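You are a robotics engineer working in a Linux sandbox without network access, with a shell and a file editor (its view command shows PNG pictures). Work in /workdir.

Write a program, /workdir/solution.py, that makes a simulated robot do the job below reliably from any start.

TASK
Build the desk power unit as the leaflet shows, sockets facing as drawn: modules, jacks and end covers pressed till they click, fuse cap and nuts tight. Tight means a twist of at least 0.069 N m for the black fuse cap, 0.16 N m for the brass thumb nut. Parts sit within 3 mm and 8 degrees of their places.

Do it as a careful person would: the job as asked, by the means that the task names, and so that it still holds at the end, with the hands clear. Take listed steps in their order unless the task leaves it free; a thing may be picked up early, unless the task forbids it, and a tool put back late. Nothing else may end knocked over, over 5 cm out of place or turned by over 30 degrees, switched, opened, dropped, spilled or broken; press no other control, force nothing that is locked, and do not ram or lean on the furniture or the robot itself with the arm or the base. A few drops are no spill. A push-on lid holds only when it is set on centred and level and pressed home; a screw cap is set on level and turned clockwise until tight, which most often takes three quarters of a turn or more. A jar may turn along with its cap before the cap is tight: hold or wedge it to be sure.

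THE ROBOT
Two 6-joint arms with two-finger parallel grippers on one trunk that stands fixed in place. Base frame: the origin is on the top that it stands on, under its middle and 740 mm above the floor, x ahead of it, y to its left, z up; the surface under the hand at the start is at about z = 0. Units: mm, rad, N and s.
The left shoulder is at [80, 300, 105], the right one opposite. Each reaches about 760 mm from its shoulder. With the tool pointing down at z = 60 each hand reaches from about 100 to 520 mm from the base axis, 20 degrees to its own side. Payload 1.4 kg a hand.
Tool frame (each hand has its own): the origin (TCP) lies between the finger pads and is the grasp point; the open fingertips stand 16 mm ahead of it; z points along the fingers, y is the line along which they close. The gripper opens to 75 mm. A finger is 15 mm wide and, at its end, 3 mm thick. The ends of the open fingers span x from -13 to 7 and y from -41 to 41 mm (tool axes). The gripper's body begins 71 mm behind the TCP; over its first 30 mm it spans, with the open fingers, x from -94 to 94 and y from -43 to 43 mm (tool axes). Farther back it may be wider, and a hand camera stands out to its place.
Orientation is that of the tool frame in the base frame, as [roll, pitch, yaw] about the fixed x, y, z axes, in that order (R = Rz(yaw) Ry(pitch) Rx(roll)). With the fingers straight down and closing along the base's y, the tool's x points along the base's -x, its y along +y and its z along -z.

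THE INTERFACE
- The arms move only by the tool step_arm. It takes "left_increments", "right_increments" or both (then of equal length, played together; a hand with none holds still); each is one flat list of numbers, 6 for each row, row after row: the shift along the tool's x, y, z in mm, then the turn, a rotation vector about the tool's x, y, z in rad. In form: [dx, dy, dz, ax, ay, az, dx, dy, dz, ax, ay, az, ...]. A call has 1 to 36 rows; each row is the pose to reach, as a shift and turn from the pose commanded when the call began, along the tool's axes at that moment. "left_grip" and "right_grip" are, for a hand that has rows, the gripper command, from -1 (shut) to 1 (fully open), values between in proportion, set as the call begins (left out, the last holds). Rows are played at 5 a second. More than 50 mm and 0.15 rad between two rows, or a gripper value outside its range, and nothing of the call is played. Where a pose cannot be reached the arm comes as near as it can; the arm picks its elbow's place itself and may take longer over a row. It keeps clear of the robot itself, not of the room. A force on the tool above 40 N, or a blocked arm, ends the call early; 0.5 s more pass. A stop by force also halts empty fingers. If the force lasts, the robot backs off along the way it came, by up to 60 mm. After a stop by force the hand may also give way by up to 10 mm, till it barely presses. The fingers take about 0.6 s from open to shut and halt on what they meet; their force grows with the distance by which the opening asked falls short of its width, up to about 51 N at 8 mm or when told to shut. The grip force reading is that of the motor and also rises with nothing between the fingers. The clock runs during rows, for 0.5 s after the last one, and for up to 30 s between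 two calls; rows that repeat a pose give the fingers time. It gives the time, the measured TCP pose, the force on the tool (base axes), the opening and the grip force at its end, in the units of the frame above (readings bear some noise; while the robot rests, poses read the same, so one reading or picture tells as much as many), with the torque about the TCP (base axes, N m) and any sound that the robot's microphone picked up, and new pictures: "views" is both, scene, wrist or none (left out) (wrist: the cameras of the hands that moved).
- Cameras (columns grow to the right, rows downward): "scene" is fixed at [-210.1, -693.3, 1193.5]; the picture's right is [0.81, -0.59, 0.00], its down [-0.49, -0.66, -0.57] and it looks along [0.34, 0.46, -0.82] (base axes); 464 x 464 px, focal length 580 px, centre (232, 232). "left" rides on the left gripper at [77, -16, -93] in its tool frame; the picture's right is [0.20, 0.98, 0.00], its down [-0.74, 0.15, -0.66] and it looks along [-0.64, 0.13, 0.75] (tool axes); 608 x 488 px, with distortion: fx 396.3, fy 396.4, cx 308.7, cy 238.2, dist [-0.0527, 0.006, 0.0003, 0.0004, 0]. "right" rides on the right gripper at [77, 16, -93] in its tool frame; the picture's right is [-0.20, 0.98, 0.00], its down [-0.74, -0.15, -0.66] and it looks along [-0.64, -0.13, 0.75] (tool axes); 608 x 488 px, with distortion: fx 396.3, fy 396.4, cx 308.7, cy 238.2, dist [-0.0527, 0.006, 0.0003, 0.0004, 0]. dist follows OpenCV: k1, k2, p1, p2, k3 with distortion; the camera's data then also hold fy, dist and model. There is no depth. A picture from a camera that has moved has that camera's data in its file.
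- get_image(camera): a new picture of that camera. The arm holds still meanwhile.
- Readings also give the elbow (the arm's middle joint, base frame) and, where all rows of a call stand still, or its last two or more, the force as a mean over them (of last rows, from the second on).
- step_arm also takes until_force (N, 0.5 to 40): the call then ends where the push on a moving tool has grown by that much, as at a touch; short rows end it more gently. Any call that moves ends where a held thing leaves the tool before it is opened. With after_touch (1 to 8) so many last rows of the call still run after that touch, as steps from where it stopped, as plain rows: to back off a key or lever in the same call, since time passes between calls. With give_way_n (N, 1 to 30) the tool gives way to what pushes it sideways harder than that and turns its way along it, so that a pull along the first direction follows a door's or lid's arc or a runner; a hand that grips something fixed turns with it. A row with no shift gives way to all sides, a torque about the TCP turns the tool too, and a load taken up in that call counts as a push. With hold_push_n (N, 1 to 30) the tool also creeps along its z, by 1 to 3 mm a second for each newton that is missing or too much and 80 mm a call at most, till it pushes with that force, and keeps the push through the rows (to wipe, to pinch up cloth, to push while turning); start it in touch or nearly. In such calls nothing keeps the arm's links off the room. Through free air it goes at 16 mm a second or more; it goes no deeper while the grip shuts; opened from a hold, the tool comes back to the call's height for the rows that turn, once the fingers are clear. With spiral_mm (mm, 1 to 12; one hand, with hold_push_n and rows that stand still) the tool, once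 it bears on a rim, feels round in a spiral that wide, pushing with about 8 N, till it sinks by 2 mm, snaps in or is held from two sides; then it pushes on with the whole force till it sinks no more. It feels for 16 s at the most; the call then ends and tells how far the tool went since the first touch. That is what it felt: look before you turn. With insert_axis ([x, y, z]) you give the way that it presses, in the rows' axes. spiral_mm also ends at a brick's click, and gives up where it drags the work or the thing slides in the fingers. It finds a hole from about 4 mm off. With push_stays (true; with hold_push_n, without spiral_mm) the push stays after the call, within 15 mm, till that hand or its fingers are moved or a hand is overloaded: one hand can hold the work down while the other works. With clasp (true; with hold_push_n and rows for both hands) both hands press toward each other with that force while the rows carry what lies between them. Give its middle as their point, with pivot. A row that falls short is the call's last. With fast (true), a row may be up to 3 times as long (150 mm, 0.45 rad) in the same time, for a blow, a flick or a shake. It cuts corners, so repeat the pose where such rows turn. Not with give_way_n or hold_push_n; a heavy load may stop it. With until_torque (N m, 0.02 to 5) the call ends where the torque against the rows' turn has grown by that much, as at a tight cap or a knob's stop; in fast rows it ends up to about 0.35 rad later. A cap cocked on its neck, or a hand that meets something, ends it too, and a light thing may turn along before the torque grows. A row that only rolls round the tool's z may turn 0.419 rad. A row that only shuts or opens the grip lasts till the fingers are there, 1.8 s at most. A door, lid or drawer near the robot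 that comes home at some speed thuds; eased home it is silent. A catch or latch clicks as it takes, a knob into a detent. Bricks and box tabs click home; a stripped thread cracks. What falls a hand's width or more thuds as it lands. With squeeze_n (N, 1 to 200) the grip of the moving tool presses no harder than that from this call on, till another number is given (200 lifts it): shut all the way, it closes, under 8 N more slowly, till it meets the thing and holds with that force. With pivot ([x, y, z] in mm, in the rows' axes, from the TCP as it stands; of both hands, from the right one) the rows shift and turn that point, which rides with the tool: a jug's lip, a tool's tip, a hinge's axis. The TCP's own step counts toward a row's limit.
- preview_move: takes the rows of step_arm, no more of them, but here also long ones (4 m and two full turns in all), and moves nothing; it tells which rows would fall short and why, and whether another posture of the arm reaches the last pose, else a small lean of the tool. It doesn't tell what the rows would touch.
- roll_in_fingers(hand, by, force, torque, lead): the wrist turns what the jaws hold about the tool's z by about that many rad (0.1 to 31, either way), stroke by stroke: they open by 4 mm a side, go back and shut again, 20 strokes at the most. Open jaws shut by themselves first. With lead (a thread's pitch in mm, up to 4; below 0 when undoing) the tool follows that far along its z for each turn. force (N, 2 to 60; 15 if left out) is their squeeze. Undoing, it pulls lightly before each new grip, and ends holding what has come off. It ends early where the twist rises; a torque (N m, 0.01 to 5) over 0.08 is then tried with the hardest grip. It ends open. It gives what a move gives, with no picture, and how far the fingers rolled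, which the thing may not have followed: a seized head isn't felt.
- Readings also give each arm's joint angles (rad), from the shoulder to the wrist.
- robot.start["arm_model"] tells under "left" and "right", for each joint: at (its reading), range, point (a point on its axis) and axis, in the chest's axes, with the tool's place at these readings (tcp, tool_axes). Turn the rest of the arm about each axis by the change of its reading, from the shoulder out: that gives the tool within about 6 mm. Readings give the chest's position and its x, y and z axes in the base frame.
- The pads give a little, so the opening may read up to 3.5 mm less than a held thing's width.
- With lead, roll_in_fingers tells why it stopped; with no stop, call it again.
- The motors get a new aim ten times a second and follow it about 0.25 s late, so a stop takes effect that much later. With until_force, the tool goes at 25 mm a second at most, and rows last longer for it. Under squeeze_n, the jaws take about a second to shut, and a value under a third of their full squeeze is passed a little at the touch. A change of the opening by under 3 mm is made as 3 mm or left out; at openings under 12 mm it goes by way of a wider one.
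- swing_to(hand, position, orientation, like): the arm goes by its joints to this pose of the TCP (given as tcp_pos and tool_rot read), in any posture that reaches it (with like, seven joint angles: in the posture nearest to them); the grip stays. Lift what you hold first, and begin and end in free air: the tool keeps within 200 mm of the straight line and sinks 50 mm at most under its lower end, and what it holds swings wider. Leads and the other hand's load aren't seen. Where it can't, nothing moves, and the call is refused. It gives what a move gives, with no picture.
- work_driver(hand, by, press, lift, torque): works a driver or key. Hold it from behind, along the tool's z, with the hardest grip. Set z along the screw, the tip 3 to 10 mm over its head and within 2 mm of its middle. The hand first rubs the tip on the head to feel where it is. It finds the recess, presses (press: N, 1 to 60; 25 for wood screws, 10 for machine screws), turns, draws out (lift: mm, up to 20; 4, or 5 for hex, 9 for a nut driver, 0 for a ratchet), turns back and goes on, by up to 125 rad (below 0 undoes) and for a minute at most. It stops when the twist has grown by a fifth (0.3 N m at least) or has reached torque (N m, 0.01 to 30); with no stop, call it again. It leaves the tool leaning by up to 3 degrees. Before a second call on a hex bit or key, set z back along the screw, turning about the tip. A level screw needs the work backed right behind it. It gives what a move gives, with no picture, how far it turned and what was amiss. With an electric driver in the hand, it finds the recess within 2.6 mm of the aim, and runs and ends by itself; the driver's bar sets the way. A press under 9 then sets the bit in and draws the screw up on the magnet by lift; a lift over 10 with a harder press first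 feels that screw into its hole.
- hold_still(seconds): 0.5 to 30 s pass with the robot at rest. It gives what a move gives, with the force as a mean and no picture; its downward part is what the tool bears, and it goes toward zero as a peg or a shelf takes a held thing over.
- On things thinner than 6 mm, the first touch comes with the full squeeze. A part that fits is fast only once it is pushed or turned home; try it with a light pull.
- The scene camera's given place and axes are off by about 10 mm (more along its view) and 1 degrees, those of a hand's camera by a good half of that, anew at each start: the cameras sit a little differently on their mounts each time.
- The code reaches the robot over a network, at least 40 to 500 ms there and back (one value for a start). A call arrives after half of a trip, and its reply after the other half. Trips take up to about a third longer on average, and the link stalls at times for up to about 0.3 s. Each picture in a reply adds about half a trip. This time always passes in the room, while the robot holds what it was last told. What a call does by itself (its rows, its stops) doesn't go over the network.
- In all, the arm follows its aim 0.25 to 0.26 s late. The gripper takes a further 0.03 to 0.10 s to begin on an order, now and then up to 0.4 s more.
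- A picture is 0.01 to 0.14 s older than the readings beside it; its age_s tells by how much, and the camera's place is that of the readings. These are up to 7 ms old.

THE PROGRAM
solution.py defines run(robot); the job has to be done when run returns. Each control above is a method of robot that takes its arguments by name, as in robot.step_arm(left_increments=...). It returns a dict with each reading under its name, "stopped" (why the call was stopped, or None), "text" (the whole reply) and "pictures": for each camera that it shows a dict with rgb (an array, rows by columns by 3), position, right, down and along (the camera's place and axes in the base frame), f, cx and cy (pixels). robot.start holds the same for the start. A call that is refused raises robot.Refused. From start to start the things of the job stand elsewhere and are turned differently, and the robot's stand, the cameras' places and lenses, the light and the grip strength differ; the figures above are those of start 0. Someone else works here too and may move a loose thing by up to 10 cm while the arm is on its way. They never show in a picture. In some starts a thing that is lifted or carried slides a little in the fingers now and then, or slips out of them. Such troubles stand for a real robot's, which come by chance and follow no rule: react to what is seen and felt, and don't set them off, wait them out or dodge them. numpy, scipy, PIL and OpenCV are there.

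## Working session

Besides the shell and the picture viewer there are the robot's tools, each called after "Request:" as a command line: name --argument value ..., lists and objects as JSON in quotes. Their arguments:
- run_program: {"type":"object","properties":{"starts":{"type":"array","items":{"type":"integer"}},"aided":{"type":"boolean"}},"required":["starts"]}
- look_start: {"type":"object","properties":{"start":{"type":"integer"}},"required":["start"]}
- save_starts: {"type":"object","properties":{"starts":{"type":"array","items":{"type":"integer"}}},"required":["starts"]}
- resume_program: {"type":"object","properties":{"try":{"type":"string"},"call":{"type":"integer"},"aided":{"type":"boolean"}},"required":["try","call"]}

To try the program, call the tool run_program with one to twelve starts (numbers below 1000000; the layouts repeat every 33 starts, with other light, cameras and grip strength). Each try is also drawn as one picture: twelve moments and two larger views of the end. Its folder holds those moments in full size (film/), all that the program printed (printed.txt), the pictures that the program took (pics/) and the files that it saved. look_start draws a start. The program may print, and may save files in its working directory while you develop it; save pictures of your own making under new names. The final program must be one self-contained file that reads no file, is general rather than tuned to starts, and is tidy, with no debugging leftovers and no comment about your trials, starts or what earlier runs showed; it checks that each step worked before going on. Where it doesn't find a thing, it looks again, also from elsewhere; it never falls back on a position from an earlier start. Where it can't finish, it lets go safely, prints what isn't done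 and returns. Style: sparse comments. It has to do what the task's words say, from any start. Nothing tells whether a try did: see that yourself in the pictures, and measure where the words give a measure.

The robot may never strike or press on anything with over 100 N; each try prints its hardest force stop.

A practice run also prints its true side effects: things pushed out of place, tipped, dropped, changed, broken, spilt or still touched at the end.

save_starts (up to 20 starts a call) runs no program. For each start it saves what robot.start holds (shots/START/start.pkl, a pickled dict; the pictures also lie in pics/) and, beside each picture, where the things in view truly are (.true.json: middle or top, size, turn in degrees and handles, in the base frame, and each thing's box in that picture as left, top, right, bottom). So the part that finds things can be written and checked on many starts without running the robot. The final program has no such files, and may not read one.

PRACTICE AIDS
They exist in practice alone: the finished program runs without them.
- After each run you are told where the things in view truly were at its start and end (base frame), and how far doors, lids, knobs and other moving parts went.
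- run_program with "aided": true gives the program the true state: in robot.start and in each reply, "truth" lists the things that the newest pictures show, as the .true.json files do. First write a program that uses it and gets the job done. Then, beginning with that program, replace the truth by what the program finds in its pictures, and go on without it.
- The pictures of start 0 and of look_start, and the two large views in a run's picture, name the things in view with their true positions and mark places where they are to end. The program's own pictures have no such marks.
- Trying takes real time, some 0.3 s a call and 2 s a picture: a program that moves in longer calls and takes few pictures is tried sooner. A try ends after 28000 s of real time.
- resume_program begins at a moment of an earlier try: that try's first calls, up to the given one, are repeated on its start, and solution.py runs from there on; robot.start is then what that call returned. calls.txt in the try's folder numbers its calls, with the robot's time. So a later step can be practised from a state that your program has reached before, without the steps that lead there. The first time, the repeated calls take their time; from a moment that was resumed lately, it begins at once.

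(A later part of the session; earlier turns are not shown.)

```bash
cd /workdir && cat src/65_moves.py src/70_route.py
```

```text
# ---------------------------------------------------------------- moving and looking

CRUISE = 85.


class Mover:
    """Takes the hands about without touching anything, and keeps the world up to date from their pictures."""

    def __init__(self, robot):
        self.rig, self.world, self.dice = Rig(robot), World(), np.random.default_rng(0)

    def play(self, arm, rows, gap=None, views=None, **options):
        for first in range(0, len(rows), 36):
            if views and first + 36 >= len(rows):
                options['views'] = views
            stopped = self.rig.step({arm: rows[first:first + 36]}, gap, **options)
            if stopped:
                raise Failed(stopped)

    def wait(self, arm, rows=1, gap=None, **options):
        self.play(arm, [arm.command] * rows, gap, **options)

    def lowest(self, arm, q):
        points, radii = arm.spheres(q, arm.gap)
        low = (points[..., 2] - radii).min(1)
        if arm.held:
            loads = arm.tools(q) @ arm.hold
            low = np.minimum(low, (loads[:, 2, :3] @ arm.held.shape.points.T).min(1) + loads[:, 2, 3])
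        return low

    def way(self, arm, goal):
        """Joint readings from here to the goal: up, across and down."""
        ends = np.array([arm.joints, goal])
        up, down = (arm.solve(arm.raised(tool, CRUISE - low))[0] for tool, low in zip(arm.tools(ends), self.lowest(arm, ends)))
        need = min(self.world.room(arm, np.array([up, down]), arm.gap).min() - 0.5, ROOMY)
        ways, costs = [], []
        for spread in np.linspace(0, 1, 150):
            shares = np.sort(self.dice.uniform(-0.3, 1.3, (2, 6)).clip(0, 1), 0) if spread else np.c_[[1 / 3, 2 / 3]]
            vias = up + (down - up) * shares + spread * self.dice.normal((0, -0.2, 0, 0, 0, 0), 0.35)
            way = np.vstack([np.linspace(a, b, 10) for a, b in itertools.pairwise([up, *vias.clip(*LIMITS * 0.98), down])])
            room = min(self.world.room(arm, way, arm.gap).min(), self.lowest(arm, way).min() - 55)
            if room >= min(need, 2):
                ways.append(way)
                costs.append(np.abs(np.diff(way, axis=0)).max(1).sum() + max(need - room, 0) / 2)
            if room >= need and (not spread or len(ways) > 5):
                break
        if not ways:
            raise Failed(f'the {arm.side} arm has no free way')
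        return np.r_[np.linspace(ends[0], up, 4), ways[np.argmin(costs)], np.linspace(down, goal, 4)]

    def travel(self, arm, tool, gap=None, views=None):
        """Takes the hand to a pose. If it meets something, it backs off and keeps away from there in future."""
        arm.slack = np.zeros(6)
        way = self.way(arm, inverse(arm.side, arm.aim(tool))[0])
        rows = paced([arm.command, *forward(arm.side, way[1:])])
        try:
            self.play(arm, rows + rows[-1:], gap, views)
            if apart(arm.read, arm.command, 100) > 16:
                raise Failed(f'the {arm.side} hand fell short')
        except Failed as trouble:
            if 'held thing' not in str(trouble):
                arm.bumps.append(arm.joints)
                back = way[np.argmin(norm(way - arm.joints))::-1][:5]
                self.rig.step({arm: paced([arm.command, *forward(arm.side, back)])})
            raise
        finally:
            arm.command = between(arm.command, arm.read, np.interp(apart(arm.read, arm.command, 100), (1, 4), (0.2, 1)))

    def park(self, arm):
        if norm((arm.tool - arm.rest)[:3, 3]) > 30:
            self.travel(arm, arm.rest)

    def picture(self, arm):
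        if arm.side not in self.rig.reply['pictures']:
            self.wait(arm, views='wrist')
        view = arm.view()
        if arm.tone is not None:
            label(view, arm.tone)
        return view

    def outlooks(self, arm, spots, weights):
        """Free poses from which the hand sees these spots well, the best first, each after its worth."""
        q = self.dice.uniform((-1.6, -0.8, 0.9, 0.5, -1.1, -1.95), (1.6, 0.9, 2.4, 1.48, 1.1, 1.95), (5000, 6))
        eyes = arm.tools(q) @ arm.mount
        good = np.flatnonzero((eyes[:, 2, 2] < -0.72) & (np.abs(eyes[:, 2, 3] - 300) < 90))
        good = good[self.lowest(arm, q[good]) > CRUISE]
        good = good[self.world.room(arm, q[good], 0) > 10][:300]
        worth = []
        for eye in eyes[good]:
            arm.blind.place(eye)
            worth.append(weights @ (sharpness(spots - eye[:3, 3]) * arm.blind.label_at(arm.blind.project(spots))))
        worth = worth / (1 + 0.08 * np.abs(q[good] - arm.joints).max(1))
        return [(worth[i], arm, arm.tools(q[good[i]])) for i in np.argsort(-worth)[:4]]

    def scout(self, weights, arms, least=0.):
        """Takes the picture that shows most of the weighted spots, if it is worth that much."""
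        wanted = weights > 0.02 * weights.max()
        choices = [choice for arm in arms for choice in self.outlooks(arm, SPOTS[wanted], weights[wanted])]
        for worth, arm, tool in sorted(choices, key=lambda choice: -choice[0]):
            if worth < least:
                return None
            try:
                self.travel(arm, tool, 0, 'wrist')
                return self.picture(arm)
            except Failed as trouble:
                print('looking from elsewhere:', trouble)
        raise Failed('no place to look from')

    def get_bearings(self):
        """Looks round from above the near part of the top, and learns the cameras' seats and the arms' errors."""
        rig, world, views = self.rig, self.world, []
        shots = {arm: [(rig.reply['pictures'][arm.side], arm.gap)] for arm in rig.arms}
        for gap in OPEN / 2, 0:
            rig.step({arm: [arm.read] * 4 for arm in rig.arms}, gap, views='wrist')
            for arm in rig.arms:
                shots[arm].append((rig.reply['pictures'][arm.side], arm.gap))
        for arm in rig.arms:
            arm.blind = View(shots[arm][0][0], arm.mount)
            fingers = [(shape, np.eye(4)) for shape in (FINGERS[-1].shape, FINGERS[1].shape, PALM)]
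            arm.blind.labels = np.pad(~arm.blind.cover(fingers, 14)[14:-14, 14:-14], 14)
            self.park(arm)
        for arm in rig.arms:
            own, before = [], world.seen.copy()
            for _ in range(6):
                weights = 0.35 ** (world.seen - 0.7 * before) * np.interp(at_cells(world.inside, SPOTS), (-250, 0), (0.1, 1))
                own.append(self.scout(weights * (SPOTS[:, 0] > 60), [arm]))
                own[-1].labels = np.uint8(arm.blind.labels)
                world.note(own[-1])
                shots[arm] = (shots[arm] + [(rig.reply['pictures'][arm.side], arm.gap)])[:5]
            self.park(arm)
            seat_camera(arm, shots[arm], own)
            arm.tone = top_tone(own)
            for view in own:
                label(view, arm.tone)
                arm.anchor(view, SLACK, learn=True)
            views += own
        match_blobs(views)
        for view in views:
            view.place(view.pose)
        world.built = [b for b in [find_long(HOUSING, views, [])] if b]
        frame = [b for b in [find_long(FRAME, views, world.built)] if b]
        for most, reaches in (1, (12, 6, 3)), (3, (6, 3)):
            world.chart(views)
            world.loose = frame + discover(views, views, world.built + frame, LOOSE, world.on_top, most)
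            calibrate(views, world.bodies, reaches)
            world.votes[:] = 0
        world.chart(views)
        world.seen[:] = 0
        for view in views:
            world.note(view)
        return views

    def survey(self):
        world, views = self.world, self.get_bearings()
        for _ in range(16):
            view = self.scout(world.interest(), self.rig.arms, 0 if any(world.short_of(k) for k in LOOSE) else 25)
            if not view:
                break
            views.append(view)
            world.locate(views[-1])
            world.chart(views[-1:])
            world.revise(views, LOOSE)
            world.note(views[-1])
        calibrate(views, world.bodies, (6, 3))
        world.votes[:] = 0
        world.chart(views)
        for view, body in itertools.product(views, world.lying(COVER)):
            orient_cover(view, body, world.bodies)
        return views


# ---------------------------------------------------------------- choosing grasps

NEVER, TIPPING, NOTCH = 99., 0.25, 7.5 * DEG
NUDGES = [shift(x, 0, TIP) @ turn(y=share * NOTCH) @ shift(z=-TIP) for x in (0, -4, 4) for share in (0, -0.33, 0.33)]
SOLE = SPHERES[np.unique(np.argmax(Rotation.random(600, 0).apply(UP) @ SPHERES[:, :3].T + SPHERES[:, 3], 1))]


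class Grasps:
    """All ways to hold a kind of part: tool poses in its frame with the fingertips just far enough over it."""

    def __init__(self, kind):
        shape, rows = kind.shape, []
        wide = shape.points[np.abs(shape.points[:, 1]) > shape.high[1] - 0.01, 2]
        low, high = np.r_[shape.low[:2], max(wide.min(), kind.grip)], np.r_[shape.high[:2], wide.max()]
        for axis, sign, angle in itertools.product(kind.axes, BOTH, np.arange(48) * NOTCH):
            y = sign * np.eye(3)[axis]
            z = rot(y * angle) @ (np.eye(3)[0] if axis == 2 else -UP)
            centre = np.where(y, shape.centre, (low + high) / 2)
            entry = np.min((high - low) / 2 / (np.abs(z) + 1e-6))
            bite = np.clip(0.75 * entry, min(8.5, entry + 2), 13)
            at = pose(np.c_[np.cross(y, z), y, z], centre + (bite - entry - TIP) * z)
            rows += [(spin @ at, (shape.high - shape.low)[axis], max(min(2 * entry - 1, 22) - bite, 0) * (not kind.round))
                     for spin in (spins(12)[:6] if kind.round else [np.eye(4)])]
        self.poses, self.widths, self.deeper = (np.array(column) for column in zip(*rows))
        numbers = np.arange(len(rows)).reshape(2 * len(kind.axes), 48, -1)
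        self.notches = np.array([0] if kind is FUSE else [0, -1, 1])
        self.akin = np.array([np.roll(numbers, notch, 1).ravel() for notch in self.notches]).T


def headroom(tools, widths):
    """How far the hand is above the top."""
    heights = tools[:, 2, :3] @ SOLE[:, :3].T + np.outer(tools[:, 2, 1] * widths / 2, SOLE[:, 4]) - SOLE[:, 3]
    return heights.min(1) + tools[:, 2, 3]


def strain(arm, tools, widths, world=None, ignore=()):
    """How unwelcome each tool pose is, counted in set-downs; without a world only reach and the top count."""
    costs, widths = np.full(len(tools), NEVER, np.float32), np.broadcast_to(widths, len(tools))
    q, margin = arm.solve(tools)
    good = np.flatnonzero((margin > 0.02) & (np.abs(tools[:, 2, 1]) < 0.17))
    margin = np.minimum(margin[good], arm.solve(shift(z=12) @ tools[good])[1] + 0.02)
    above = headroom(tools[good], widths[good])
    costs[good] = np.where((margin > 0.02) & (above > 0.8), np.interp(margin, (0.02, 0.08, 0.2), (1.5, 0.25, 0))
                           + np.interp(above, (0.8, 2, 4), (1.5, 0.15, 0)) + 0.3 * (1 - tools[good, 2, 2] ** 2), NEVER)
    good = np.flatnonzero(costs < NEVER)
    if world and len(good):
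        room = world.room(arm, q[good], widths[good], ignore, parked=True)
        costs[good] += np.interp(room, (0, 0.5, 2.5, 5, ROOMY), (NEVER, 4, 0.6, 0.2, 0))
    return costs


class Route:
    """The cheapest chains of grasps and set-downs that bring a part to one of its goals."""

    def __init__(self, world, arms, body, goals, lean):
        self.world, self.arms, self.body, self.goals, self.lean = world, arms, body, goals, lean
        self.grasps, kind = Grasps(body.kind), body.kind
        self.final = np.array([np.min([self.closing(arm, goal @ self.grasps.poses, self.grasps.widths) for goal in goals], 0)
                               for arm in arms])
        places, fees = [], []
        for (spot, room), rest in itertools.product(self.spots(), kind.rests):
            upright = abs(rest[2, 2]) > 0.9
            for yaw in spins(12)[:max(12 // len(kind.twins), 1) if upright else 12]:
                places.append(shift(*spot) @ yaw @ rest)
                fees.append(1 + 6 / room + 1.5 * (kind is FUSE)
                            + (rest[2, 2] < 0.9) * (2 if kind.round else 0.2 + 0.3 * (abs(rest[2, 0]) < 0.9)))
        self.places, self.fees, self.checked = np.array(places), np.float32(fees), np.zeros(len(places), bool)
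        self.costs = np.array([self.at(place) for place in places])

    def spots(self):
        """Free spots of the top, well spread over the arms' reach, each with the room round the part."""
        world, found = self.world, []
        others = [b for b in world.bodies if b is not self.body] + [world.stand]
        room = np.minimum(world.distance(SPOTS + 3 * UP, others, 300), at_cells(world.inside, SPOTS)) - self.body.shape.radius
        reach = np.array([norm((SPOTS - base)[:, :2]) for base in BASES.values()])
        for count, off in [(8, reach.max(0) - 380)] + [(6, np.abs(r - 310) - 70) for r in reach]:
            worth = np.where((room > 10) & (at_cells(world.top, SPOTS) > 0) & (SPOTS[:, 0] > 110),
                             np.minimum(room, 70) - 0.5 * np.maximum(off, 0), -1e3)
            for _ in range(count):
                best = np.argmax(worth)
                found += [(SPOTS[best], room[best])] * int(worth[best] > -1e3)
                worth[norm(SPOTS - SPOTS[best]) < 65] = -1e3
        return found or [(np.zeros(3), 1e-3)]

    def closing(self, arm, tools, widths):
        lean = np.arccos(np.clip(-tools[:, 2, 2], -1, 1))
        costs = strain(arm, np.where((lean < 2.2 * self.lean)[:, None, None], tools, np.eye(4)), widths, self.world, [self.body])
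        return costs + (lean / self.lean) ** 2

    def at(self, place, world=None, nudge=NUDGES[0]):
        """The strain of each arm with each grasp when the part lies there."""
        tools, widths = place @ self.grasps.poses @ nudge, self.grasps.widths
        costs = np.full((len(self.arms), len(tools)), NEVER, np.float32)
        level = (np.abs(tools[:, 2, 1]) < 0.17) & (tools[:, 2, 2] < -0.4)
        costs[:, level] = [strain(arm, tools[level], widths[level], world, [self.body]) for arm in self.arms]
        return costs

    def solve(self, choose):
        """Calls `choose` with the cost to go from each place and from each grasp, till its whole chain is checked.

        A part may be set down tipped by one notch; it then rights itself.
        """
        akin, tipping = self.grasps.akin, TIPPING * np.abs(self.grasps.notches)
        while True:
            held = self.final
            for _ in range(4):
                onward = (self.costs + held).min((1, 2)) + self.fees + np.float32(0.25) * ~self.checked
                held = np.float32(np.minimum(self.final, ((self.costs + onward[:, None, None]).min(0)[:, akin] + tipping).min(2)))
            cost, choice, place, grasp = choose(onward, held)
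            chain = []
            while len(chain) < 5:
                if place is not None:
                    chain.append(place)
                    grasp = np.unravel_index(np.argmin(self.costs[place] + held), held.shape)
                if self.final[grasp] <= held[grasp] + 1e-4:
                    break
                place = np.argmin((self.costs[:, grasp[0], akin[grasp[1]]] + tipping).min(1) + onward)
            if cost >= NEVER:
                raise Failed(f'no hand can bring the {self.body.kind.name} to its place')
            if self.checked[chain].all():
                return cost, choice, chain
            for place in chain:
                if not self.checked[place]:
                    self.costs[place], self.checked[place] = self.at(self.places[place], self.world), True

    def first_grasp(self, shunned):
        """The arm, the grasp and the width with which to take the part from where it lies."""
        def choose(_, held):
            grasp = np.unravel_index(np.argmin(here + held), held.shape)
            return (here + held)[grasp], grasp, None, grasp

        nudges = NUDGES[:3 if self.body.kind.round else None]
        ways = np.array([self.at(self.body.pose, self.world, nudge) + 0.2 * apart(nudge, np.eye(4)) for nudge in nudges])
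        here, tools = ways.min(0), self.body.pose @ self.grasps.poses
        for arm, tool in shunned:
            here[self.arms.index(arm)] += 1.5 * np.exp(-(((tools - tool) * (3, 3, 3, 0.03)) ** 2).sum((1, 2)))
        self.cost, (a, g), self.chain = self.solve(choose)
        arm, width, grasp = self.arms[a], self.grasps.widths[g], self.grasps.poses[g] @ nudges[np.argmin(ways[:, a, g])]
        grasps = np.array([grasp @ shift(z=z) for z in np.arange(0, self.grasps.deeper[g] + 0.1)])
        costs = sum(strain(arm, place @ grasps, width, self.world, [self.body])
                    for place in [self.body.pose, *self.places[self.chain[:1]]])
        if not self.chain:
            costs += np.min([self.closing(arm, goal @ grasps, width) for goal in self.goals], 0)
        return arm, grasps[np.argmin(costs - 0.06 * np.arange(len(grasps)))], width

    def tipped(self, hold, notch):
        """All places, with the part tipped about the line along which the fingers close."""
        shape = self.body.shape
        poses = self.places @ shift(*shape.centre) @ turn(*hold[1, :3] * notch * NOTCH) @ shift(*-shape.centre)
        poses[:, 2, 3] = -(poses[:, 2, :3] @ shape.points.T).min(1)
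        return poses

    def next_place(self, arm, width):
        """As this arm now holds the part: the number of its goal, or else where to set it down and how it will lie."""
        def choose(onward, _):
            for _ in range(300):
                best = np.unravel_index(np.argmin(there + onward), there.shape)
                if sure[best]:
                    break
                there[best] += strain(arm, tools[best][None], width, self.world, [self.body])[0] - bare[best]
                sure[best] = True
            best = np.unravel_index(np.argmin(there + onward + NEVER * ~sure), there.shape)
            return (there + onward)[best], best, best[1], None

        direct = self.closing(arm, self.goals @ inv(arm.hold), width)
        if direct.min() > 1.2:
            poses = np.array([self.tipped(arm.hold, notch) for notch in self.grasps.notches])
            tools = poses @ inv(arm.hold)
            bare = np.array([strain(arm, row, width) for row in tools])
            there, sure = bare + TIPPING * np.abs(self.grasps.notches)[:, None], np.zeros(bare.shape, bool)
            try:
                cost, best, _ = self.solve(choose)
                if cost < direct.min() - 0.3:
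                    return None, (poses[best], self.places[best[1]])
            except Failed:
                if direct.min() >= NEVER:
                    raise
        return np.argmin(direct), None
```

```bash
cd /workdir && cat src/75_hands.py
```

```text
# ---------------------------------------------------------------- taking and putting down

IN_FINGERS, SLIPPED = np.array([0.8, 0.5, 0.8, 0.012, 0.012, 0.012]), np.array([4, 1, 4, 1, 8, 1])
SLIDES = [shift(x, 0, z + 10) @ turn(y=angle) @ shift(z=-10) for x, z, angle in (
    (0, 0, 0), (0, 0, 0), (0, 5, 0), (0, -5, 0), (5, 0, 0), (-5, 0, 0), (0, 0, 0.3), (0, 0, -0.3), (0, 0, 0.7), (0, 0, -0.7))]


class Handler(Mover):
    """Finds parts, takes them and puts them down till a hand holds them as they are needed."""

    def __init__(self, robot):
        super().__init__(robot)
        self.width, self.origin, self.shunned, self.block_tries = 0., None, [], 3

    def glide(self, arm, *tools, stride=14., **options):
        """Goes straight through these true poses."""
        way = [arm.aim(between(a, b, share)) for a, b in itertools.pairwise((arm.tool, *tools)) for share in (0.5, 1)]
        rows = paced([arm.command] + way, stride)
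        self.play(arm, rows + rows[-1:], **options)

    def settle(self, arm, tool, within):
        for _ in range(3):
            if within < apart(arm.tool, tool, arm.held.shape.radius if arm.held else 30) < 7:
                arm.command = between(arm.command, arm.read, 0.5)
                self.glide(arm, tool)

    def rise(self, arm, height, **options):
        self.glide(arm, arm.raised(arm.tool, min(height, 12)), arm.raised(arm.tool, height), **options)

    def make_way(self, arm):
        for other in self.rig.arms:
            if other is not arm:
                self.park(other)

    def look(self, arm):
        view = self.picture(arm)
        if arm.held:
            self.see_load(arm, view)
        self.world.locate(view)
        return view

    def check_grip(self, arm, body):
        if not max(self.width - 4.5, 2) < arm.gap < self.width + 3.5:
            raise Failed(f'the {body.kind.name} is not in the fingers as it should be')

    def see_load(self, arm, view):
        """Finds how the held part sits in the fingers, and hides it from the rest of the fitting."""
        body, tool, tries = arm.held, arm.tool, []
        self.check_grip(arm, body)
        for slide in SLIDES:
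            body.place(tool @ slide @ arm.hold)
            body.loosen(IN_FINGERS * (SLIPPED if tries else 1), tool[:3, :3])
            traces = fit([(view, body)], self.world.bodies, (18, 9, 4) if tries else (8, 3))
            tries.append((support(traces) - 0.01 * apart(tool @ arm.hold, body.pose), inv(tool) @ body.pose))
            if tries[-1][0] > 0.78:
                break
        body.score, hold = max(tries, key=lambda pair: pair[0])
        if body.score < 0.35:
            raise Failed(f'the {body.kind.name} has shifted in the fingers')
        body.place(tool @ hold)
        if body.kind is COVER:
            orient_cover(view, body, [])
        arm.hold = inv(tool) @ body.pose
        view.hand.append((body.shape, inv(view.pose) @ body.pose))
        view.labels[view.cover([(body.shape, body.pose)], 5)] = HIDDEN

    def inspect(self, body, view):
        """Takes a close look at a lying part. Returns whether it is what and where it was believed to be."""
        def belief(score, guess):
            if guess is body:
                return score + (0.25 if body.kind is COVER else 0.04)
            return score - 0.2 * (world.short_of(guess.kind) <= 0)

        world, before, centre = self.world, body.pose, body.centre
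        world.loose.remove(body)
        scene, guesses = near(world.bodies, centre, 150), [body]
        if body.kind in LOOSE:
            guesses += [Body(body.kind, shift(*centre) @ spin @ shift(*-centre) @ before) for spin in spins(4)[1:]]
            guesses += [guess for blob in blobs(view, unexplained(view, scene))
                        if blob.alone > 0.7 and norm(blob.spot - centre) < 30 for guess in likely(blob, LOOSE)]
        score, best = max(compare(guesses, [view], scene, (12, 6, 3)), key=lambda pair: belief(*pair), default=(0, None))
        if best:
            best.merit, best.score = 1., score
            world.loose.append(best)
            if best.kind is COVER:
                orient_cover(view, best, scene)
        else:
            world.doubt(centre)
        return best is body and apart(before, body.pose) < 8

    def search(self, views, kind):
        """Takes one more picture in search of a part. Returns the housing or the frame, if that is sought and found."""
        world = self.world
        if len(views) > 22:
            raise Failed(f'the {kind.name} is nowhere to be seen')
        if len(views) % 10 == 0:
            world.seen = np.minimum(world.seen, 0)
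        views.append(self.scout(world.interest(), self.rig.arms))
        world.locate(views[-1])
        world.note(views[-1])
        if kind not in (HOUSING, FRAME):
            return world.revise(views, LOOSE + [FUSE] * (kind is FUSE))
        body = find_long(kind, views, world.bodies)
        if body and len(views) > 2:
            body.loosen(8 * ON_TOP)
            if support(fit([(view, body) for view in views], world.bodies, (12, 6, 3))) > 0.4:
                return Body(kind, body.pose)

    def find(self, kind):
        world, views = self.world, []
        if kind is FUSE and self.block_tries and not world.lying(FUSE):
            self.block_tries -= 1
            fuse = Body(FUSE, self.find(BLOCK).pose @ shift(z=5.2))
            world.loose.append(fuse)
        while not world.lying(kind):
            found = self.search(views, kind)
            world.loose += [found] if found else []
        return max(world.lying(kind), key=lambda body: (body.merit == 1, body.score))

    def take(self, arm, body, grasp, width):
        self.make_way(arm)
        self.width, self.origin = width, (arm, body.pose @ grasp)
        self.travel(arm, arm.raised(body.pose @ grasp, 42), width + 2 * SPARE, 'wrist')
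        view = self.look(arm)
        unchanged = self.inspect(body, view)
        self.world.revise([view], LOOSE)
        tool = body.pose @ grasp
        if not unchanged or body not in self.world.loose or self.world.room(arm, arm.solve(tool[None])[0], width, [body]) < -2:
            return False
        self.glide(arm, arm.raised(tool, 22), tool, stride=10, until_force=20)
        self.settle(arm, tool, 1.2)
        if apart(arm.tool, tool) > 3.5:
            raise Failed(f'the {arm.side} hand does not get down to the {body.kind.name}')
        self.wait(arm, 5, 0, squeeze_n=15 if body.kind is FUSE else 30)
        self.check_grip(arm, body)
        self.world.loose.remove(body)
        self.block_tries *= body.kind is not FUSE
        hold = inv(arm.tool) @ body.pose
        arm.held, arm.hold = body, shift(y=-apply(hold, grasp[:3, 3])[1]) @ hold
        self.rise(arm, 45, views='wrist')
        self.see_load(arm, self.picture(arm))
        return True

    def let_go(self, arm):
        body, arm.held = arm.held, None
        body.place(arm.tool @ arm.hold)
        self.play(arm, [arm.read] * 2, self.width + 2 * SPARE)
        return body

    def put(self, arm, tipped, place):
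        """Sets the held part down, unless it has slid in the fingers or the place has been taken."""
        planned = tipped @ inv(arm.hold)
        self.travel(arm, arm.raised(planned, 40), views='wrist')
        self.world.revise([self.look(arm)], LOOSE)
        tool = tipped @ inv(arm.hold)
        if apart(planned, tool) > 6 or self.world.room(arm, arm.solve(tool[None])[0], self.width) < -1:
            return
        self.glide(arm, arm.raised(tool, 12), shift(z=0.3) @ tool, stride=8)
        body = self.let_go(arm)
        body.place(shift(*(body.centre - apply(place, body.shape.centre))[:2]) @ place)
        self.world.loose.append(body)
        self.rise(arm, 45)

    def fetch(self, kind, goals, lean):
        """Returns the arm that holds the part ready for one of the goals, and the number of that goal."""
        for _ in range(12):
            arm = next((arm for arm in self.rig.arms if arm.held), None)
            route = Route(self.world, self.rig.arms, arm.held if arm else self.find(kind), goals, lean)
            if not arm:
                arm, grasp, width = route.first_grasp(self.shunned)
                if not self.take(arm, route.body, grasp, width):
                    continue
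            goal, stop = route.next_place(arm, self.width)
            if not stop:
                return arm, goal
            self.put(arm, *stop)
        raise Failed(f'the {kind.name} could not be taken as it is needed')

    def unload(self, arm):
        """Takes what the hand holds back to where it lay, and sets it down by feel."""
        self.travel(arm, arm.raised(self.origin[1], 35))
        self.rig.step({arm: paced([arm.command, arm.aim(self.origin[1])], 4)}, until_force=12)
        self.world.doubt(self.let_go(arm).centre)
        self.rise(arm, 45)

    def recover(self, keep):
        """Lifts the hands clear after a mishap. With `keep`, a part that is still seen in the fingers stays there."""
        self.shunned += [self.origin] if self.origin else []
        for arm in self.rig.arms:
            if arm.held and arm.gap < 2:
                self.world.doubt(arm.tool[:3, 3])
                arm.held = None
            low = self.lowest(arm, arm.joints[None])[0]
            if low < CRUISE - 5:
                self.play(arm, [arm.read] * 2, None if arm.held else arm.gap + 8)
                self.rise(arm, CRUISE - low)
                arm.command = arm.read
            if arm.held and keep:
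                with contextlib.suppress(Failed):
                    self.see_load(arm, self.picture(arm))
                    continue
            if arm.held:
                self.unload(arm)

    def persist(self, action, *arguments, tries=9):
        for attempt in range(tries):
            try:
                if attempt:
                    self.recover(keep=attempt % 3 > 0)
                return action(*arguments)
            except Failed as trouble:
                if attempt == tries - 1:
                    raise
                print('trying again:', trouble)
```

```bash
cd /workdir && cat src/80_job.py src/90_run.py src/dev.py
```

```text
# ---------------------------------------------------------------- the job

class Step:
    """A part's seat on its host, the heights over it at which the part enters and catches, and how it is made fast."""

    def __init__(self, kind, host, x, z, entry, catch=0., torque=0.):
        self.kind, self.host, self.seat, self.entry, self.catch, self.torque = kind, host, shift(x, 0, z), entry, catch, torque
        self.lean = (8 if torque else 20) * DEG
        self.inside = max(entry - 8, catch)
        self.slant = 0.05 * np.sign(x) * (kind is COVER)


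STEPS = ([Step(kind, HOUSING, x, FLOOR, RIM - FLOOR, 10 if kind is DATA else 5.5)
          for kind, x in zip(MODULES, (WALLS[:-1] + WALLS[1:]) / 2)]
         + [Step(kind, DATA, x, TOP - 19, 19, 5) for kind, x in zip(JACKS, PORTS.values())]
         + [Step(FUSE, HOLDER, 0, 20.7, 25.3), Step(CAP, HOLDER, 0, TOP, 6.2, 4.3, torque=0.069),
            Step(FRAME, HOUSING, 0, RIM, STUD_TOP - RIM)]
         + [Step(NUT, HOUSING, s * STUD_X, RIM + 16.7, 8.8, 6, torque=0.16) for s in BOTH]
         + [Step(COVER, HOUSING, s * TONGUE_X, PLATE, TONGUE_TOP - PLATE, 7) for s in BOTH])
TAPS = [(0, 0), (0, 0), *circle(0.8, 0, n=6)[:, :2]]
CLOCKWISE = np.array([turn(z=-angle) for angle in np.arange(0, 720, 4) * DEG])


class Builder(Handler):
    """Guides the parts into their places and makes them fast."""

    def host(self, step):
        return next(body for body in self.world.built if body.kind is step.host)

    def seat(self, step, height=0.):
        return self.host(step).pose @ step.seat @ shift(z=height)

    def find_housing(self):
        """Looks for the housing afresh, with all that is built into it."""
        world, unit, views, found = self.world, self.world.built, [], None
        for body, x in itertools.product(unit[:1], (-170, 0, 170)):
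            world.doubt(apply(body.pose, (x, 0, 0)))
        world.built = []
        try:
            while not found:
                found = self.search(views, HOUSING)
        finally:
            world.built = unit
        world.built, world.unit_fit = unit or [found], 1.
        world.move_unit(found.pose)

    def sight(self, arm, step):
        """Looks at the held part and its host. Returns how far the part is above its seat."""
        view, host = self.look(arm), self.host(step)
        if self.world.unit_fit < LOST:
            raise Failed('the housing is not where it was')
        if host.kind is not HOUSING:
            host.loosen((0.3, 0.3, 0, 0, 0, 0.005))
            fit([(view, host)], self.world.bodies, (3,))
            host.place(host.pose)
        return (arm.tool @ arm.hold - self.seat(step))[2, 3]

    def guide(self, arm, step, twin):
        """Lines the held part up and lowers it, from slightly different places till it is seen to enter."""
        def tool(height):
            return self.seat(step, height) @ shift(tap[0] + step.slant * height, tap[1]) @ twin @ inv(arm.hold)

        tap, depth = TAPS[0], max(step.entry - 5, step.catch - 1)
        self.travel(arm, arm.raised(tool(step.entry), 16), views='wrist')
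        self.sight(arm, step)
        for tap in TAPS:
            for _ in range(3):
                if strain(arm, tool(step.inside)[None], self.width) >= NEVER or tool(0)[2, 2] > -np.cos(2.5 * step.lean):
                    raise Failed(f'the {step.kind.name} hangs askew')
                self.glide(arm, tool(step.entry + 3), stride=6, views='wrist')
                self.sight(arm, step)
                if apart(arm.tool, tool(step.entry + 3), step.kind.shape.radius) < 1.5:
                    break
            self.glide(arm, tool(step.entry + 1.5))
            self.settle(arm, tool(step.entry + 1.5), 0.5 + step.kind.shape.radius / 200)
            self.glide(arm, tool(depth), stride=2, views='wrist')
            if self.sight(arm, step) < step.entry - 0.35 * (step.entry - depth):
                break
        else:
            raise Failed(f'the {step.kind.name} does not go in')
        if not step.torque:
            heights = np.arange(step.catch, step.inside + 1)
            room = self.world.room(arm, arm.solve(np.array([tool(h) for h in heights]))[0], self.width, [arm.held])
            self.glide(arm, tool(heights[np.argmax(np.minimum(room, 1.5))]), stride=3)

    def height(self, arm, body, step):
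        """How far a built-in part stands above its seat, by sight."""
        world, view = self.world, self.picture(arm)
        world.built.remove(body)
        view.hand.append((body.shape, inv(view.pose) @ body.pose))
        world.locate(view)
        view.hand.pop()
        world.built.append(body)
        tries, seat = [], self.seated(body, step)
        for z in np.arange(0, step.entry + 3, 3):
            body.place(shift(z=z) @ seat)
            body.loosen((0.4, 0.4, 3, 0.02, 0.02, 0.02))
            tries.append((support(fit([(view, body)], world.bodies, (6, 3))), body.pose))
        body.score, at = max(tries, key=lambda pair: pair[0])
        height = apply(at - seat, body.shape.centre)[2]
        body.place(shift(z=height) @ seat)
        return height

    def seated(self, body, step):
        return min(self.seat(step) @ step.kind.twins, key=lambda at: apart(at, body.pose))

    def set_in(self, step):
        """Brings a part into its place and lets go of it. Returns the arm that did so, and the part."""
        world, twins = self.world, step.kind.twins[::1 + step.kind.round]
        if (not world.built or world.unit_fit < LOST) and not any(arm.held for arm in self.rig.arms):
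            self.find_housing()
        arm, goal = self.fetch(step.kind, self.seat(step, step.inside) @ twins, step.lean)
        twin = twins[goal]
        if step.torque:
            twin = inv(self.seat(step, step.catch)) @ self.arc(arm, step, step.catch, inv(arm.hold), arm.held)[0] @ arm.hold
        self.guide(arm, step, twin)
        if step.torque:
            self.twist(arm, self.arc(arm, step, step.catch - 0.5, inv(arm.hold), arm.held), 0.1)
        body = self.let_go(arm)
        world.built.append(body)
        self.rise(arm, 25, views='wrist')
        height = self.height(arm, body, step)
        if body.score < 0.3 or height > (step.entry - 0.5 if step.catch else 5):
            world.built.remove(body)
            world.loose.append(body)
            raise Failed(f'the {step.kind.name} is not in its place')
        return arm, body

    def press(self, step, last, body):
        """Pushes a part home with the fingertips."""
        gap, top = 10 if body.kind in JACKS else 37, min(body.shape.high[2], TOP)
        tips = np.array([spin @ pose(DOWN, top * UP) @ turn(y=lean) @ shift(-1, 0, -TIP)
                         for spin in spins(2) for lean in np.arange(-30, 21, 5) * DEG])
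        costs = np.array([strain(arm, body.pose @ tips, gap, self.world, self.world.built) + (arm is not last)
                          for arm in self.rig.arms]) + 30 * (1 + tips[:, 2, 2])
        side, best = np.unravel_index(np.argmin(costs), costs.shape)
        arm, tip = self.rig.arms[side], tips[best]
        if apart(arm.tool, body.pose @ tip, 60) > 50:
            self.make_way(arm)
            self.travel(arm, shift(z=15) @ body.pose @ tip, gap, 'wrist')
            self.height(arm, body, step)
        self.glide(arm, shift(z=10) @ body.pose @ tip, shift(z=2) @ body.pose @ tip, stride=6, gap=gap)
        axis = -arm.tool[2, :3]
        for _ in range(3):
            self.wait(arm, 12, hold_push_n=30, insert_axis=axis.tolist())
            if self.rig.clicks:
                break
        arm.command = arm.command @ shift(*axis * ((inv(arm.command) @ arm.read)[:3, 3] @ axis + 14))
        self.glide(arm, shift(z=16) @ body.pose @ tip, views='wrist')
        arm.command = arm.command @ shift(*axis * ((inv(arm.command) @ arm.read)[:3, 3] @ axis))
        if self.height(arm, body, step) > (3 if self.rig.clicks else 0.7):
            raise Failed(f'the {step.kind.name} has not clicked home')

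    def arc(self, arm, step, height, grasp, body):
        """The longest clockwise run of tool poses in which this arm can turn the part."""
        tools = self.seat(step, height) @ CLOCKWISE @ grasp
        good = strain(arm, tools, self.width + 2 * SPARE, self.world, [body]) < 3
        good[1:] &= np.abs(np.diff(arm.solve(tools)[0][:, 5])) < 0.3
        runs = ndimage.label(good)[0]
        if not runs.any():
            raise Failed(f'the {arm.side} hand cannot turn the {step.kind.name}')
        return tools[runs == np.argmax(np.bincount(runs)[1:]) + 1][:62]

    def twist(self, arm, tools, torque):
        """Turns what the fingers hold through these poses. Returns whether it met that torque.

        The wrist springs back at such a stop, so it then goes a little further and stays wound up.
        """
        rows = [arm.aim(shift(z=-1) @ tool) for tool in tools[nearest(tools, arm.tool):]]
        stopped = self.rig.step({arm: paced([arm.command] + rows[:max(len(rows) - 4, 1)])[:36]}, until_torque=torque)
        if stopped and 'torque' not in stopped:
            raise Failed(stopped)
        if stopped:
            here = nearest(rows, arm.read)
            self.play(arm, paced([arm.command] + rows[here:here + 5]))
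        return bool(stopped)

    def screw(self, step, last, body):
        """Turns a cap or nut down stroke by stroke, till it holds against half as much again as is asked."""
        grasp, arcs = pose(DOWN, (body.shape.high[2] - 8.5 + TIP) * UP) @ shift(1), {}
        for arm in self.rig.arms:
            with contextlib.suppress(Failed):
                arcs[arm] = len(self.arc(arm, step, 0, grasp, body)) + 10 * (arm is last)
        arm = max(arcs, key=arcs.get, default=last)
        height, squeeze, snug = (body.pose - self.seat(step))[2, 3], 12 + 150 * step.torque, False
        self.make_way(arm)
        self.travel(arm, self.arc(arm, step, height + 14, grasp, body)[0], self.width + 2 * SPARE, 'wrist')
        for _ in range(30):
            height = np.clip(self.height(arm, body, step), 0, step.entry)
            tools = self.arc(arm, step, height, grasp, body)[:14 if snug else None]
            self.glide(arm, tools[0], stride=8)
            self.wait(arm, 4, 0, squeeze_n=squeeze)
            self.check_grip(arm, body)
            tight = self.twist(arm, tools, 1.5 * step.torque if snug else 0.1)
            self.wait(arm, 3, self.width + 2 * SPARE)
            arm.command = between(arm.command, arm.read, 0.5)
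            if tight and snug and height < 1.5:
                return self.rise(arm, 30)
            squeeze, snug = squeeze + 6 * (snug and not tight), tight
            rows = paced([arm.command] + [arm.aim(shift(z=5) @ tool) for tool in tools[nearest(tools, arm.tool)::-1]])
            self.play(arm, rows + rows[-1:], views='wrist')
        raise Failed(f'the {step.kind.name} does not get tight')

    def install(self, step):
        self.rig.clicks = 0
        arm, body = self.persist(self.set_in, step)
        if step.catch:
            self.persist(self.screw if step.torque else self.press, step, arm, body, tries=3)
        body.place(self.seated(body, step))

    def withdraw(self):
        with contextlib.suppress(Failed):
            self.recover(keep=False)
        for arm in self.rig.arms:
            with contextlib.suppress(Failed):
                self.park(arm)


def run(robot):
    builder, to_do = Builder(robot), list(STEPS)
    try:
        builder.survey()
        while to_do:
            builder.install(to_do[0])
            to_do.pop(0)
    except Failed as trouble:
        print('giving up:', trouble)
    finally:
        builder.withdraw()
        print('not done: ' + ', '.join(step.kind.name for step in to_do) if to_do else 'the unit is built')


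# ================= development harness
import pickle, time, os, sys, traceback, glob, resource
cv2.setNumThreads(1)
np.set_printoptions(precision=2, suppress=True, linewidth=200)
_G = globals()
def _named():
    d = {}
    for n, v in list(_G.items()):
        if isinstance(v, type) and v.__module__ == Kind.__module__: d['c' + n] = v
    ks = LOOSE + [HOUSING, FRAME, STAND, FUSE]
    for k in ks: d['k' + k.name] = k; d['s' + k.name] = k.shape
    for s in BOTH: d[f'kf{s}'] = FINGERS[s]; d[f'sf{s}'] = FINGERS[s].shape
    for i, s in enumerate([PALM, HAND] + LINKS): d[f'sx{i}'] = s
    d["cc"] = Builder
    return d
def save_state(obj, path):
    ids = {id(v): n for n, v in _named().items()}
    class P(pickle.Pickler):
        def persistent_id(self, o): return 'robot' if isinstance(o, (Tap, Replay)) else ids.get(id(o))
    import gzip
    with gzip.open(path, 'wb', 1) as f: P(f).dump(obj)
def load_state(path, robot=None):
    d = _named(); d['robot'] = robot
    class U(pickle.Unpickler):
        def persistent_load(self, n): return d[n]
    import gzip
    b = U(gzip.open(path, 'rb')).load()
    b.__class__ = Builder
    for o, d in [(b, dict(origin=None, shunned=[], block_tries=3, width=0)), (b.rig, dict(clicks=0)), (b.world, dict(unit_fit=1))] + [(a, dict(bumps=[], command=a.read)) for a in b.rig.arms] + [(x, dict(certainty=0, score=0)) for x in b.world.bodies]:
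        for k, v in d.items(): o.__dict__.setdefault(k, v)
    return b
def pack(r):
    r = dict(r); r['pictures'] = {k: dict(p, rgb=cv2.imencode('.png', np.uint8(p['rgb']))[1]) for k, p in r.get('pictures', {}).items()}
    return r
def unpack(r):
    r = dict(r); r['pictures'] = {k: dict(p, rgb=cv2.imdecode(p['rgb'], 1)) for k, p in r['pictures'].items()}
    return r
def read_log(folder):
    L = []
    with open(folder + '/log.pkl', 'rb') as f:
        try:
            while True: L.append(pickle.load(f))
        except EOFError: return L
USUAL = ('time_s', 'left_', 'right_', 'left joints', 'right joints', 'chest ', 'picture', 'stops so far', 'truth')
class Tap:
    def __init__(s, robot, n=0):
        s.robot, s.start, s.n, s.Refused = robot, robot.start, n, robot.Refused
        s.f = open('log.pkl', 'wb'); pickle.dump((n, 'start', {}, pack(s.start)), s.f)
    def __getattr__(s, name):
        def call(**kw):
            try: r = getattr(s.robot, name)(**kw)
            except s.Refused as e:
                print('REFUSED', name, e); raise
            s.n += 1; pickle.dump((s.n, name, kw, pack(r)), s.f); s.f.flush()
            odd = [l for l in r['text'].split('\n') if not l.startswith(USUAL) and l.strip()]
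            if odd: print(f'   [{s.n}]', ' | '.join(odd)[:400])
            return r
        return call
class Replay:
    class Refused(Exception): pass
    class End(BaseException): pass
    def __init__(s, folder, n=None, last=1e9):
        s.L = {e[0]: e for e in read_log(folder)}; s.n = min(s.L) if n is None else n; s.start = unpack(s.L[s.n][3]); s.last = last
    def __getattr__(s, name):
        def call(**kw):
            s.n += 1
            if s.n not in s.L or s.n > s.last: raise s.End()
            return unpack(s.L[s.n][3])
        return call
def draw(view, traces, k=1, text=''):
    im = (255 * np.clip(view.rgb[..., ::-1] / 230, 0, 1) ** .7).astype(np.uint8)
    im = cv2.resize(im, None, fx=k, fy=k, interpolation=cv2.INTER_CUBIC)
    for t in traces:
        px = view.project(apply(t.body.pose, t.points)); tr = t.match(.9)[1] if hasattr(t, 'found') else np.ones(len(px))
        for p, w in zip(px, tr): cv2.circle(im, tuple(int(v) for v in ((p + .5) * k - .5) * 16), 14, (0, 255, 0) if w > .5 else (0, 0, 255), -1, cv2.LINE_AA, 4)
    im = im[::-1, ::-1].copy(); cv2.putText(im, text, (4, 16), 0, .5, (0, 255, 255), 1)
    return im
def tw(M): return to_twist(M) * [1, 1, 1, 57.3, 57.3, 57.3]
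def checkpoint(b, tag=''):
    if isinstance(b.rig.robot, Tap):
        save_state(b, f'ck_{b.rig.robot.n}.pkl')
    print(f'== checkpoint {b.rig.robot.n} {tag} t={b.rig.reply["time_s"]} cpu={time.process_time():.0f} mem={resource.getrusage(0).ru_maxrss // 1024}')
def resume(robot):
    """the state saved at the moment that robot.start shows"""
    best = None
    for f in sorted(glob.glob(open('/workdir/tmp/resume.txt').read().strip())):
        b = load_state(f); r = b.rig.reply
        d = sum(np.abs(np.array(r[k]) - robot.start[k]).sum() for k in ('left_tcp_pos', 'right_tcp_pos', 'time_s'))
        if best is None or d < best[0]: best = d, f, b
    d, f, b = best
    print('resume', f, round(d, 1))
    b.rig.robot = Tap(robot, int(f.split('_')[-1][:-4])); b.rig.reply = robot.start
    for a in b.rig.arms:
        if not hasattr(a, 'command'): a.command = a.read
    return b
def _wrap(cls, name, after):
    f = getattr(cls, name)
    def g(self, *a, **k):
        pre = after(self, *a, **k); next(pre)
        r = f(self, *a, **k)
        try: pre.send(r)
        except StopIteration: pass
        return r
    setattr(cls, name, g)
def _n(arm): return arm.rig.robot.n
def snap(view, bodies, tag):
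    if not isinstance(view.arm.rig.robot, Tap) and not os.environ.get('SNAP'): return
    hand = view.hand; view.hand = [h for h in hand if not any(h[0] is b.shape for b in bodies)]
    T = [t for t in (Trace(view, b, bodies) for b in in_sight(view, bodies, 400)) if len(t.edge) > 3]
    for t in T: t.search(3)
    view.hand = hand
    cv2.imwrite(os.environ.get('SNAP', '') + f'v{_n(view.arm):03d}.jpg', draw(view, T, text=f'{_n(view.arm)} {tag}'), [1, 88])
def _look(self, arm):
    yield_ = yield
    print(f'  {_n(arm)} look {arm.side[0]} slack', (arm.slack * [1, 1, 1, 57, 57, 57]).round(1), f'unit {self.world.unit_fit:.2f}', tw(self.world.built[0].pose)[[0, 1, 5]].round(1))
    snap(yield_, self.world.bodies + [arm.held] * bool(arm.held), 'look')
def _load(self, arm, view):
    h = arm.hold; yield
    c = shift(*arm.held.shape.centre); d = tw(arm.hold @ inv(h)); d[:3] = (arm.hold @ c - h @ c)[:3, 3]
    print(f'  {_n(arm)} load gap {arm.gap - self.width:.1f} sup {arm.held.score:.2f} moved', d)
    if sys._getframe(2).f_code.co_name != 'look': snap(view, self.world.bodies + [arm.held], 'load')
def _glide(self, arm, *tools, **k):
    yield
    r = self.rig.reply
    print(f'  {_n(arm)} glide', arm.tool[:3, 3].round(1), 'miss', (arm.tool - tools[-1])[:3, 3].round(1), tw(arm.tool @ inv(tools[-1]))[3:].round(1), 'F', r[arm.side + '_wrist_force'])
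def _wait(self, arm, *a, **k):
    t = arm.tool; yield
    r = self.rig.reply
    print(f'  {_n(arm)} wait', a, k, 'moved', (arm.tool - t)[:3, 3].round(1), 'gap', arm.gap, r[arm.side + '_gripper_force'], 'F', r[arm.side + '_wrist_force'])
def _inspect(self, body, view):
    p = body.pose; r = yield
    print(f'  {_n(view.arm)} inspect {body.kind.name}', r, tw(inv(p) @ body.pose), self.world.loose[-1].kind.name, round(self.world.loose[-1].score, 2))
def _first(self, shunned):
    r = yield; t = self.body.pose @ r[1]
    print(f' take {self.body.kind.name} at', self.body.centre.round(), f'up {self.body.pose[2, 2]:.1f} {r[0].side} tilt {np.arcsin(t[2, 0]) / DEG:.0f} w {r[2]:.0f} cost {self.cost:.1f} via', [self.places[p][:2, 3].round().tolist() for p in self.chain])
def _put(self, arm, tipped, place):
    print(' put', place[:3, 3].round(), f'up {place[2, 2]:.1f} tipped {apart(tipped, place, 573) / 10:.0f} tilt {np.arcsin((tipped @ inv(arm.hold))[2, 0]) / DEG:.0f}'); yield
def _height(self, arm, body, step):
    r = yield
    print(f'  {_n(arm)} HEIGHT {body.kind.name}', np.round(r, 1), 'sup', round(body.score, 2), 'slack', (arm.slack * [1, 1, 1, 57, 57, 57]).round(1), f'unit {self.world.unit_fit:.2f}', tw(self.world.built[0].pose)[[0, 1, 5]].round(1))
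    v = self.picture(arm); snap(v, self.world.bodies, 'height')
def _sight(self, arm, step):
    r = yield; d = inv(self.seat(step)) @ arm.tool @ arm.hold
    print(f'  {_n(arm)} sight', d[:3, 3].round(1), 'tilt', (d[:2, 2] / DEG).round(1))
def _twist(self, arm, tools, torque):
    q = arm.joints[5]; r = yield
    print(f'  {_n(arm)} twist arc {4 * len(tools)} tq {torque:.2f} turned {(arm.joints[5] - q) / DEG:.0f}', r, 'M', arm.reading('moment'), 'F', arm.reading('wrist_force'), 'lag', tw(inv(arm.command) @ arm.read).round(1))
def _revise(self, views, kinds):
    old = list(self.loose); yield
    ch = [f'{s}{b.kind.name}{b.centre.round()}' for s, A, B in (('-', old, self.loose), ('+', self.loose, old)) for b in A if b not in B]
    if ch: print(f'  {_n(views[-1].arm)} REVISE', *ch)
def _travel(self, arm, tool, *a, **k):
    yield
    print(f'  {_n(arm)} travel {arm.side[0]}', arm.tool[:3, 3].round(), 'miss', (arm.tool - tool)[:3, 3].round(1))
def summary(b):
    w = b.world
    print('short', [(k.name, w.short_of(k)) for k in LOOSE + [FRAME, HOUSING] if w.short_of(k)])
def go(b, last=20):
    """the job from where the state stands"""
    try:
        for i in range(max(len(b.world.built) - 1, 0), last):
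            print(f'#### STEP {i} {STEPS[i].kind.name}')
            b.install(STEPS[i]); checkpoint(b, f'step {i}')
            if os.path.exists('/workdir/tmp/stop'): break
    except Failed as e:
        print('GIVING UP', e)
    finally:
        b.withdraw()
        print('END built', len(b.world.built) - 1, f't={b.rig.reply["time_s"]}')
if not os.environ.get('QUIET'):
    for _c, _nn, _f in ((Handler, 'look', _look), (Handler, 'see_load', _load), (Handler, 'glide', _glide), (Mover, 'wait', _wait), (Handler, 'inspect', _inspect),
                    (Route, 'first_grasp', _first), (Builder, 'sight', _sight), (Builder, 'twist', _twist), (World, 'revise', _revise), (Mover, 'travel', _travel), (Handler, 'put', _put), (Builder, 'height', _height)): _wrap(_c, _nn, _f)
    del _c
class Log:
    def __enter__(s): s.out = sys.stdout; sys.stdout = open('trace.txt', 'w', buffering=1)
    def __exit__(s, *e):
        if e[0]: traceback.print_exc(file=sys.stdout); print(repr(e[1]), file=s.out)
        sys.stdout = s.out; return True
```

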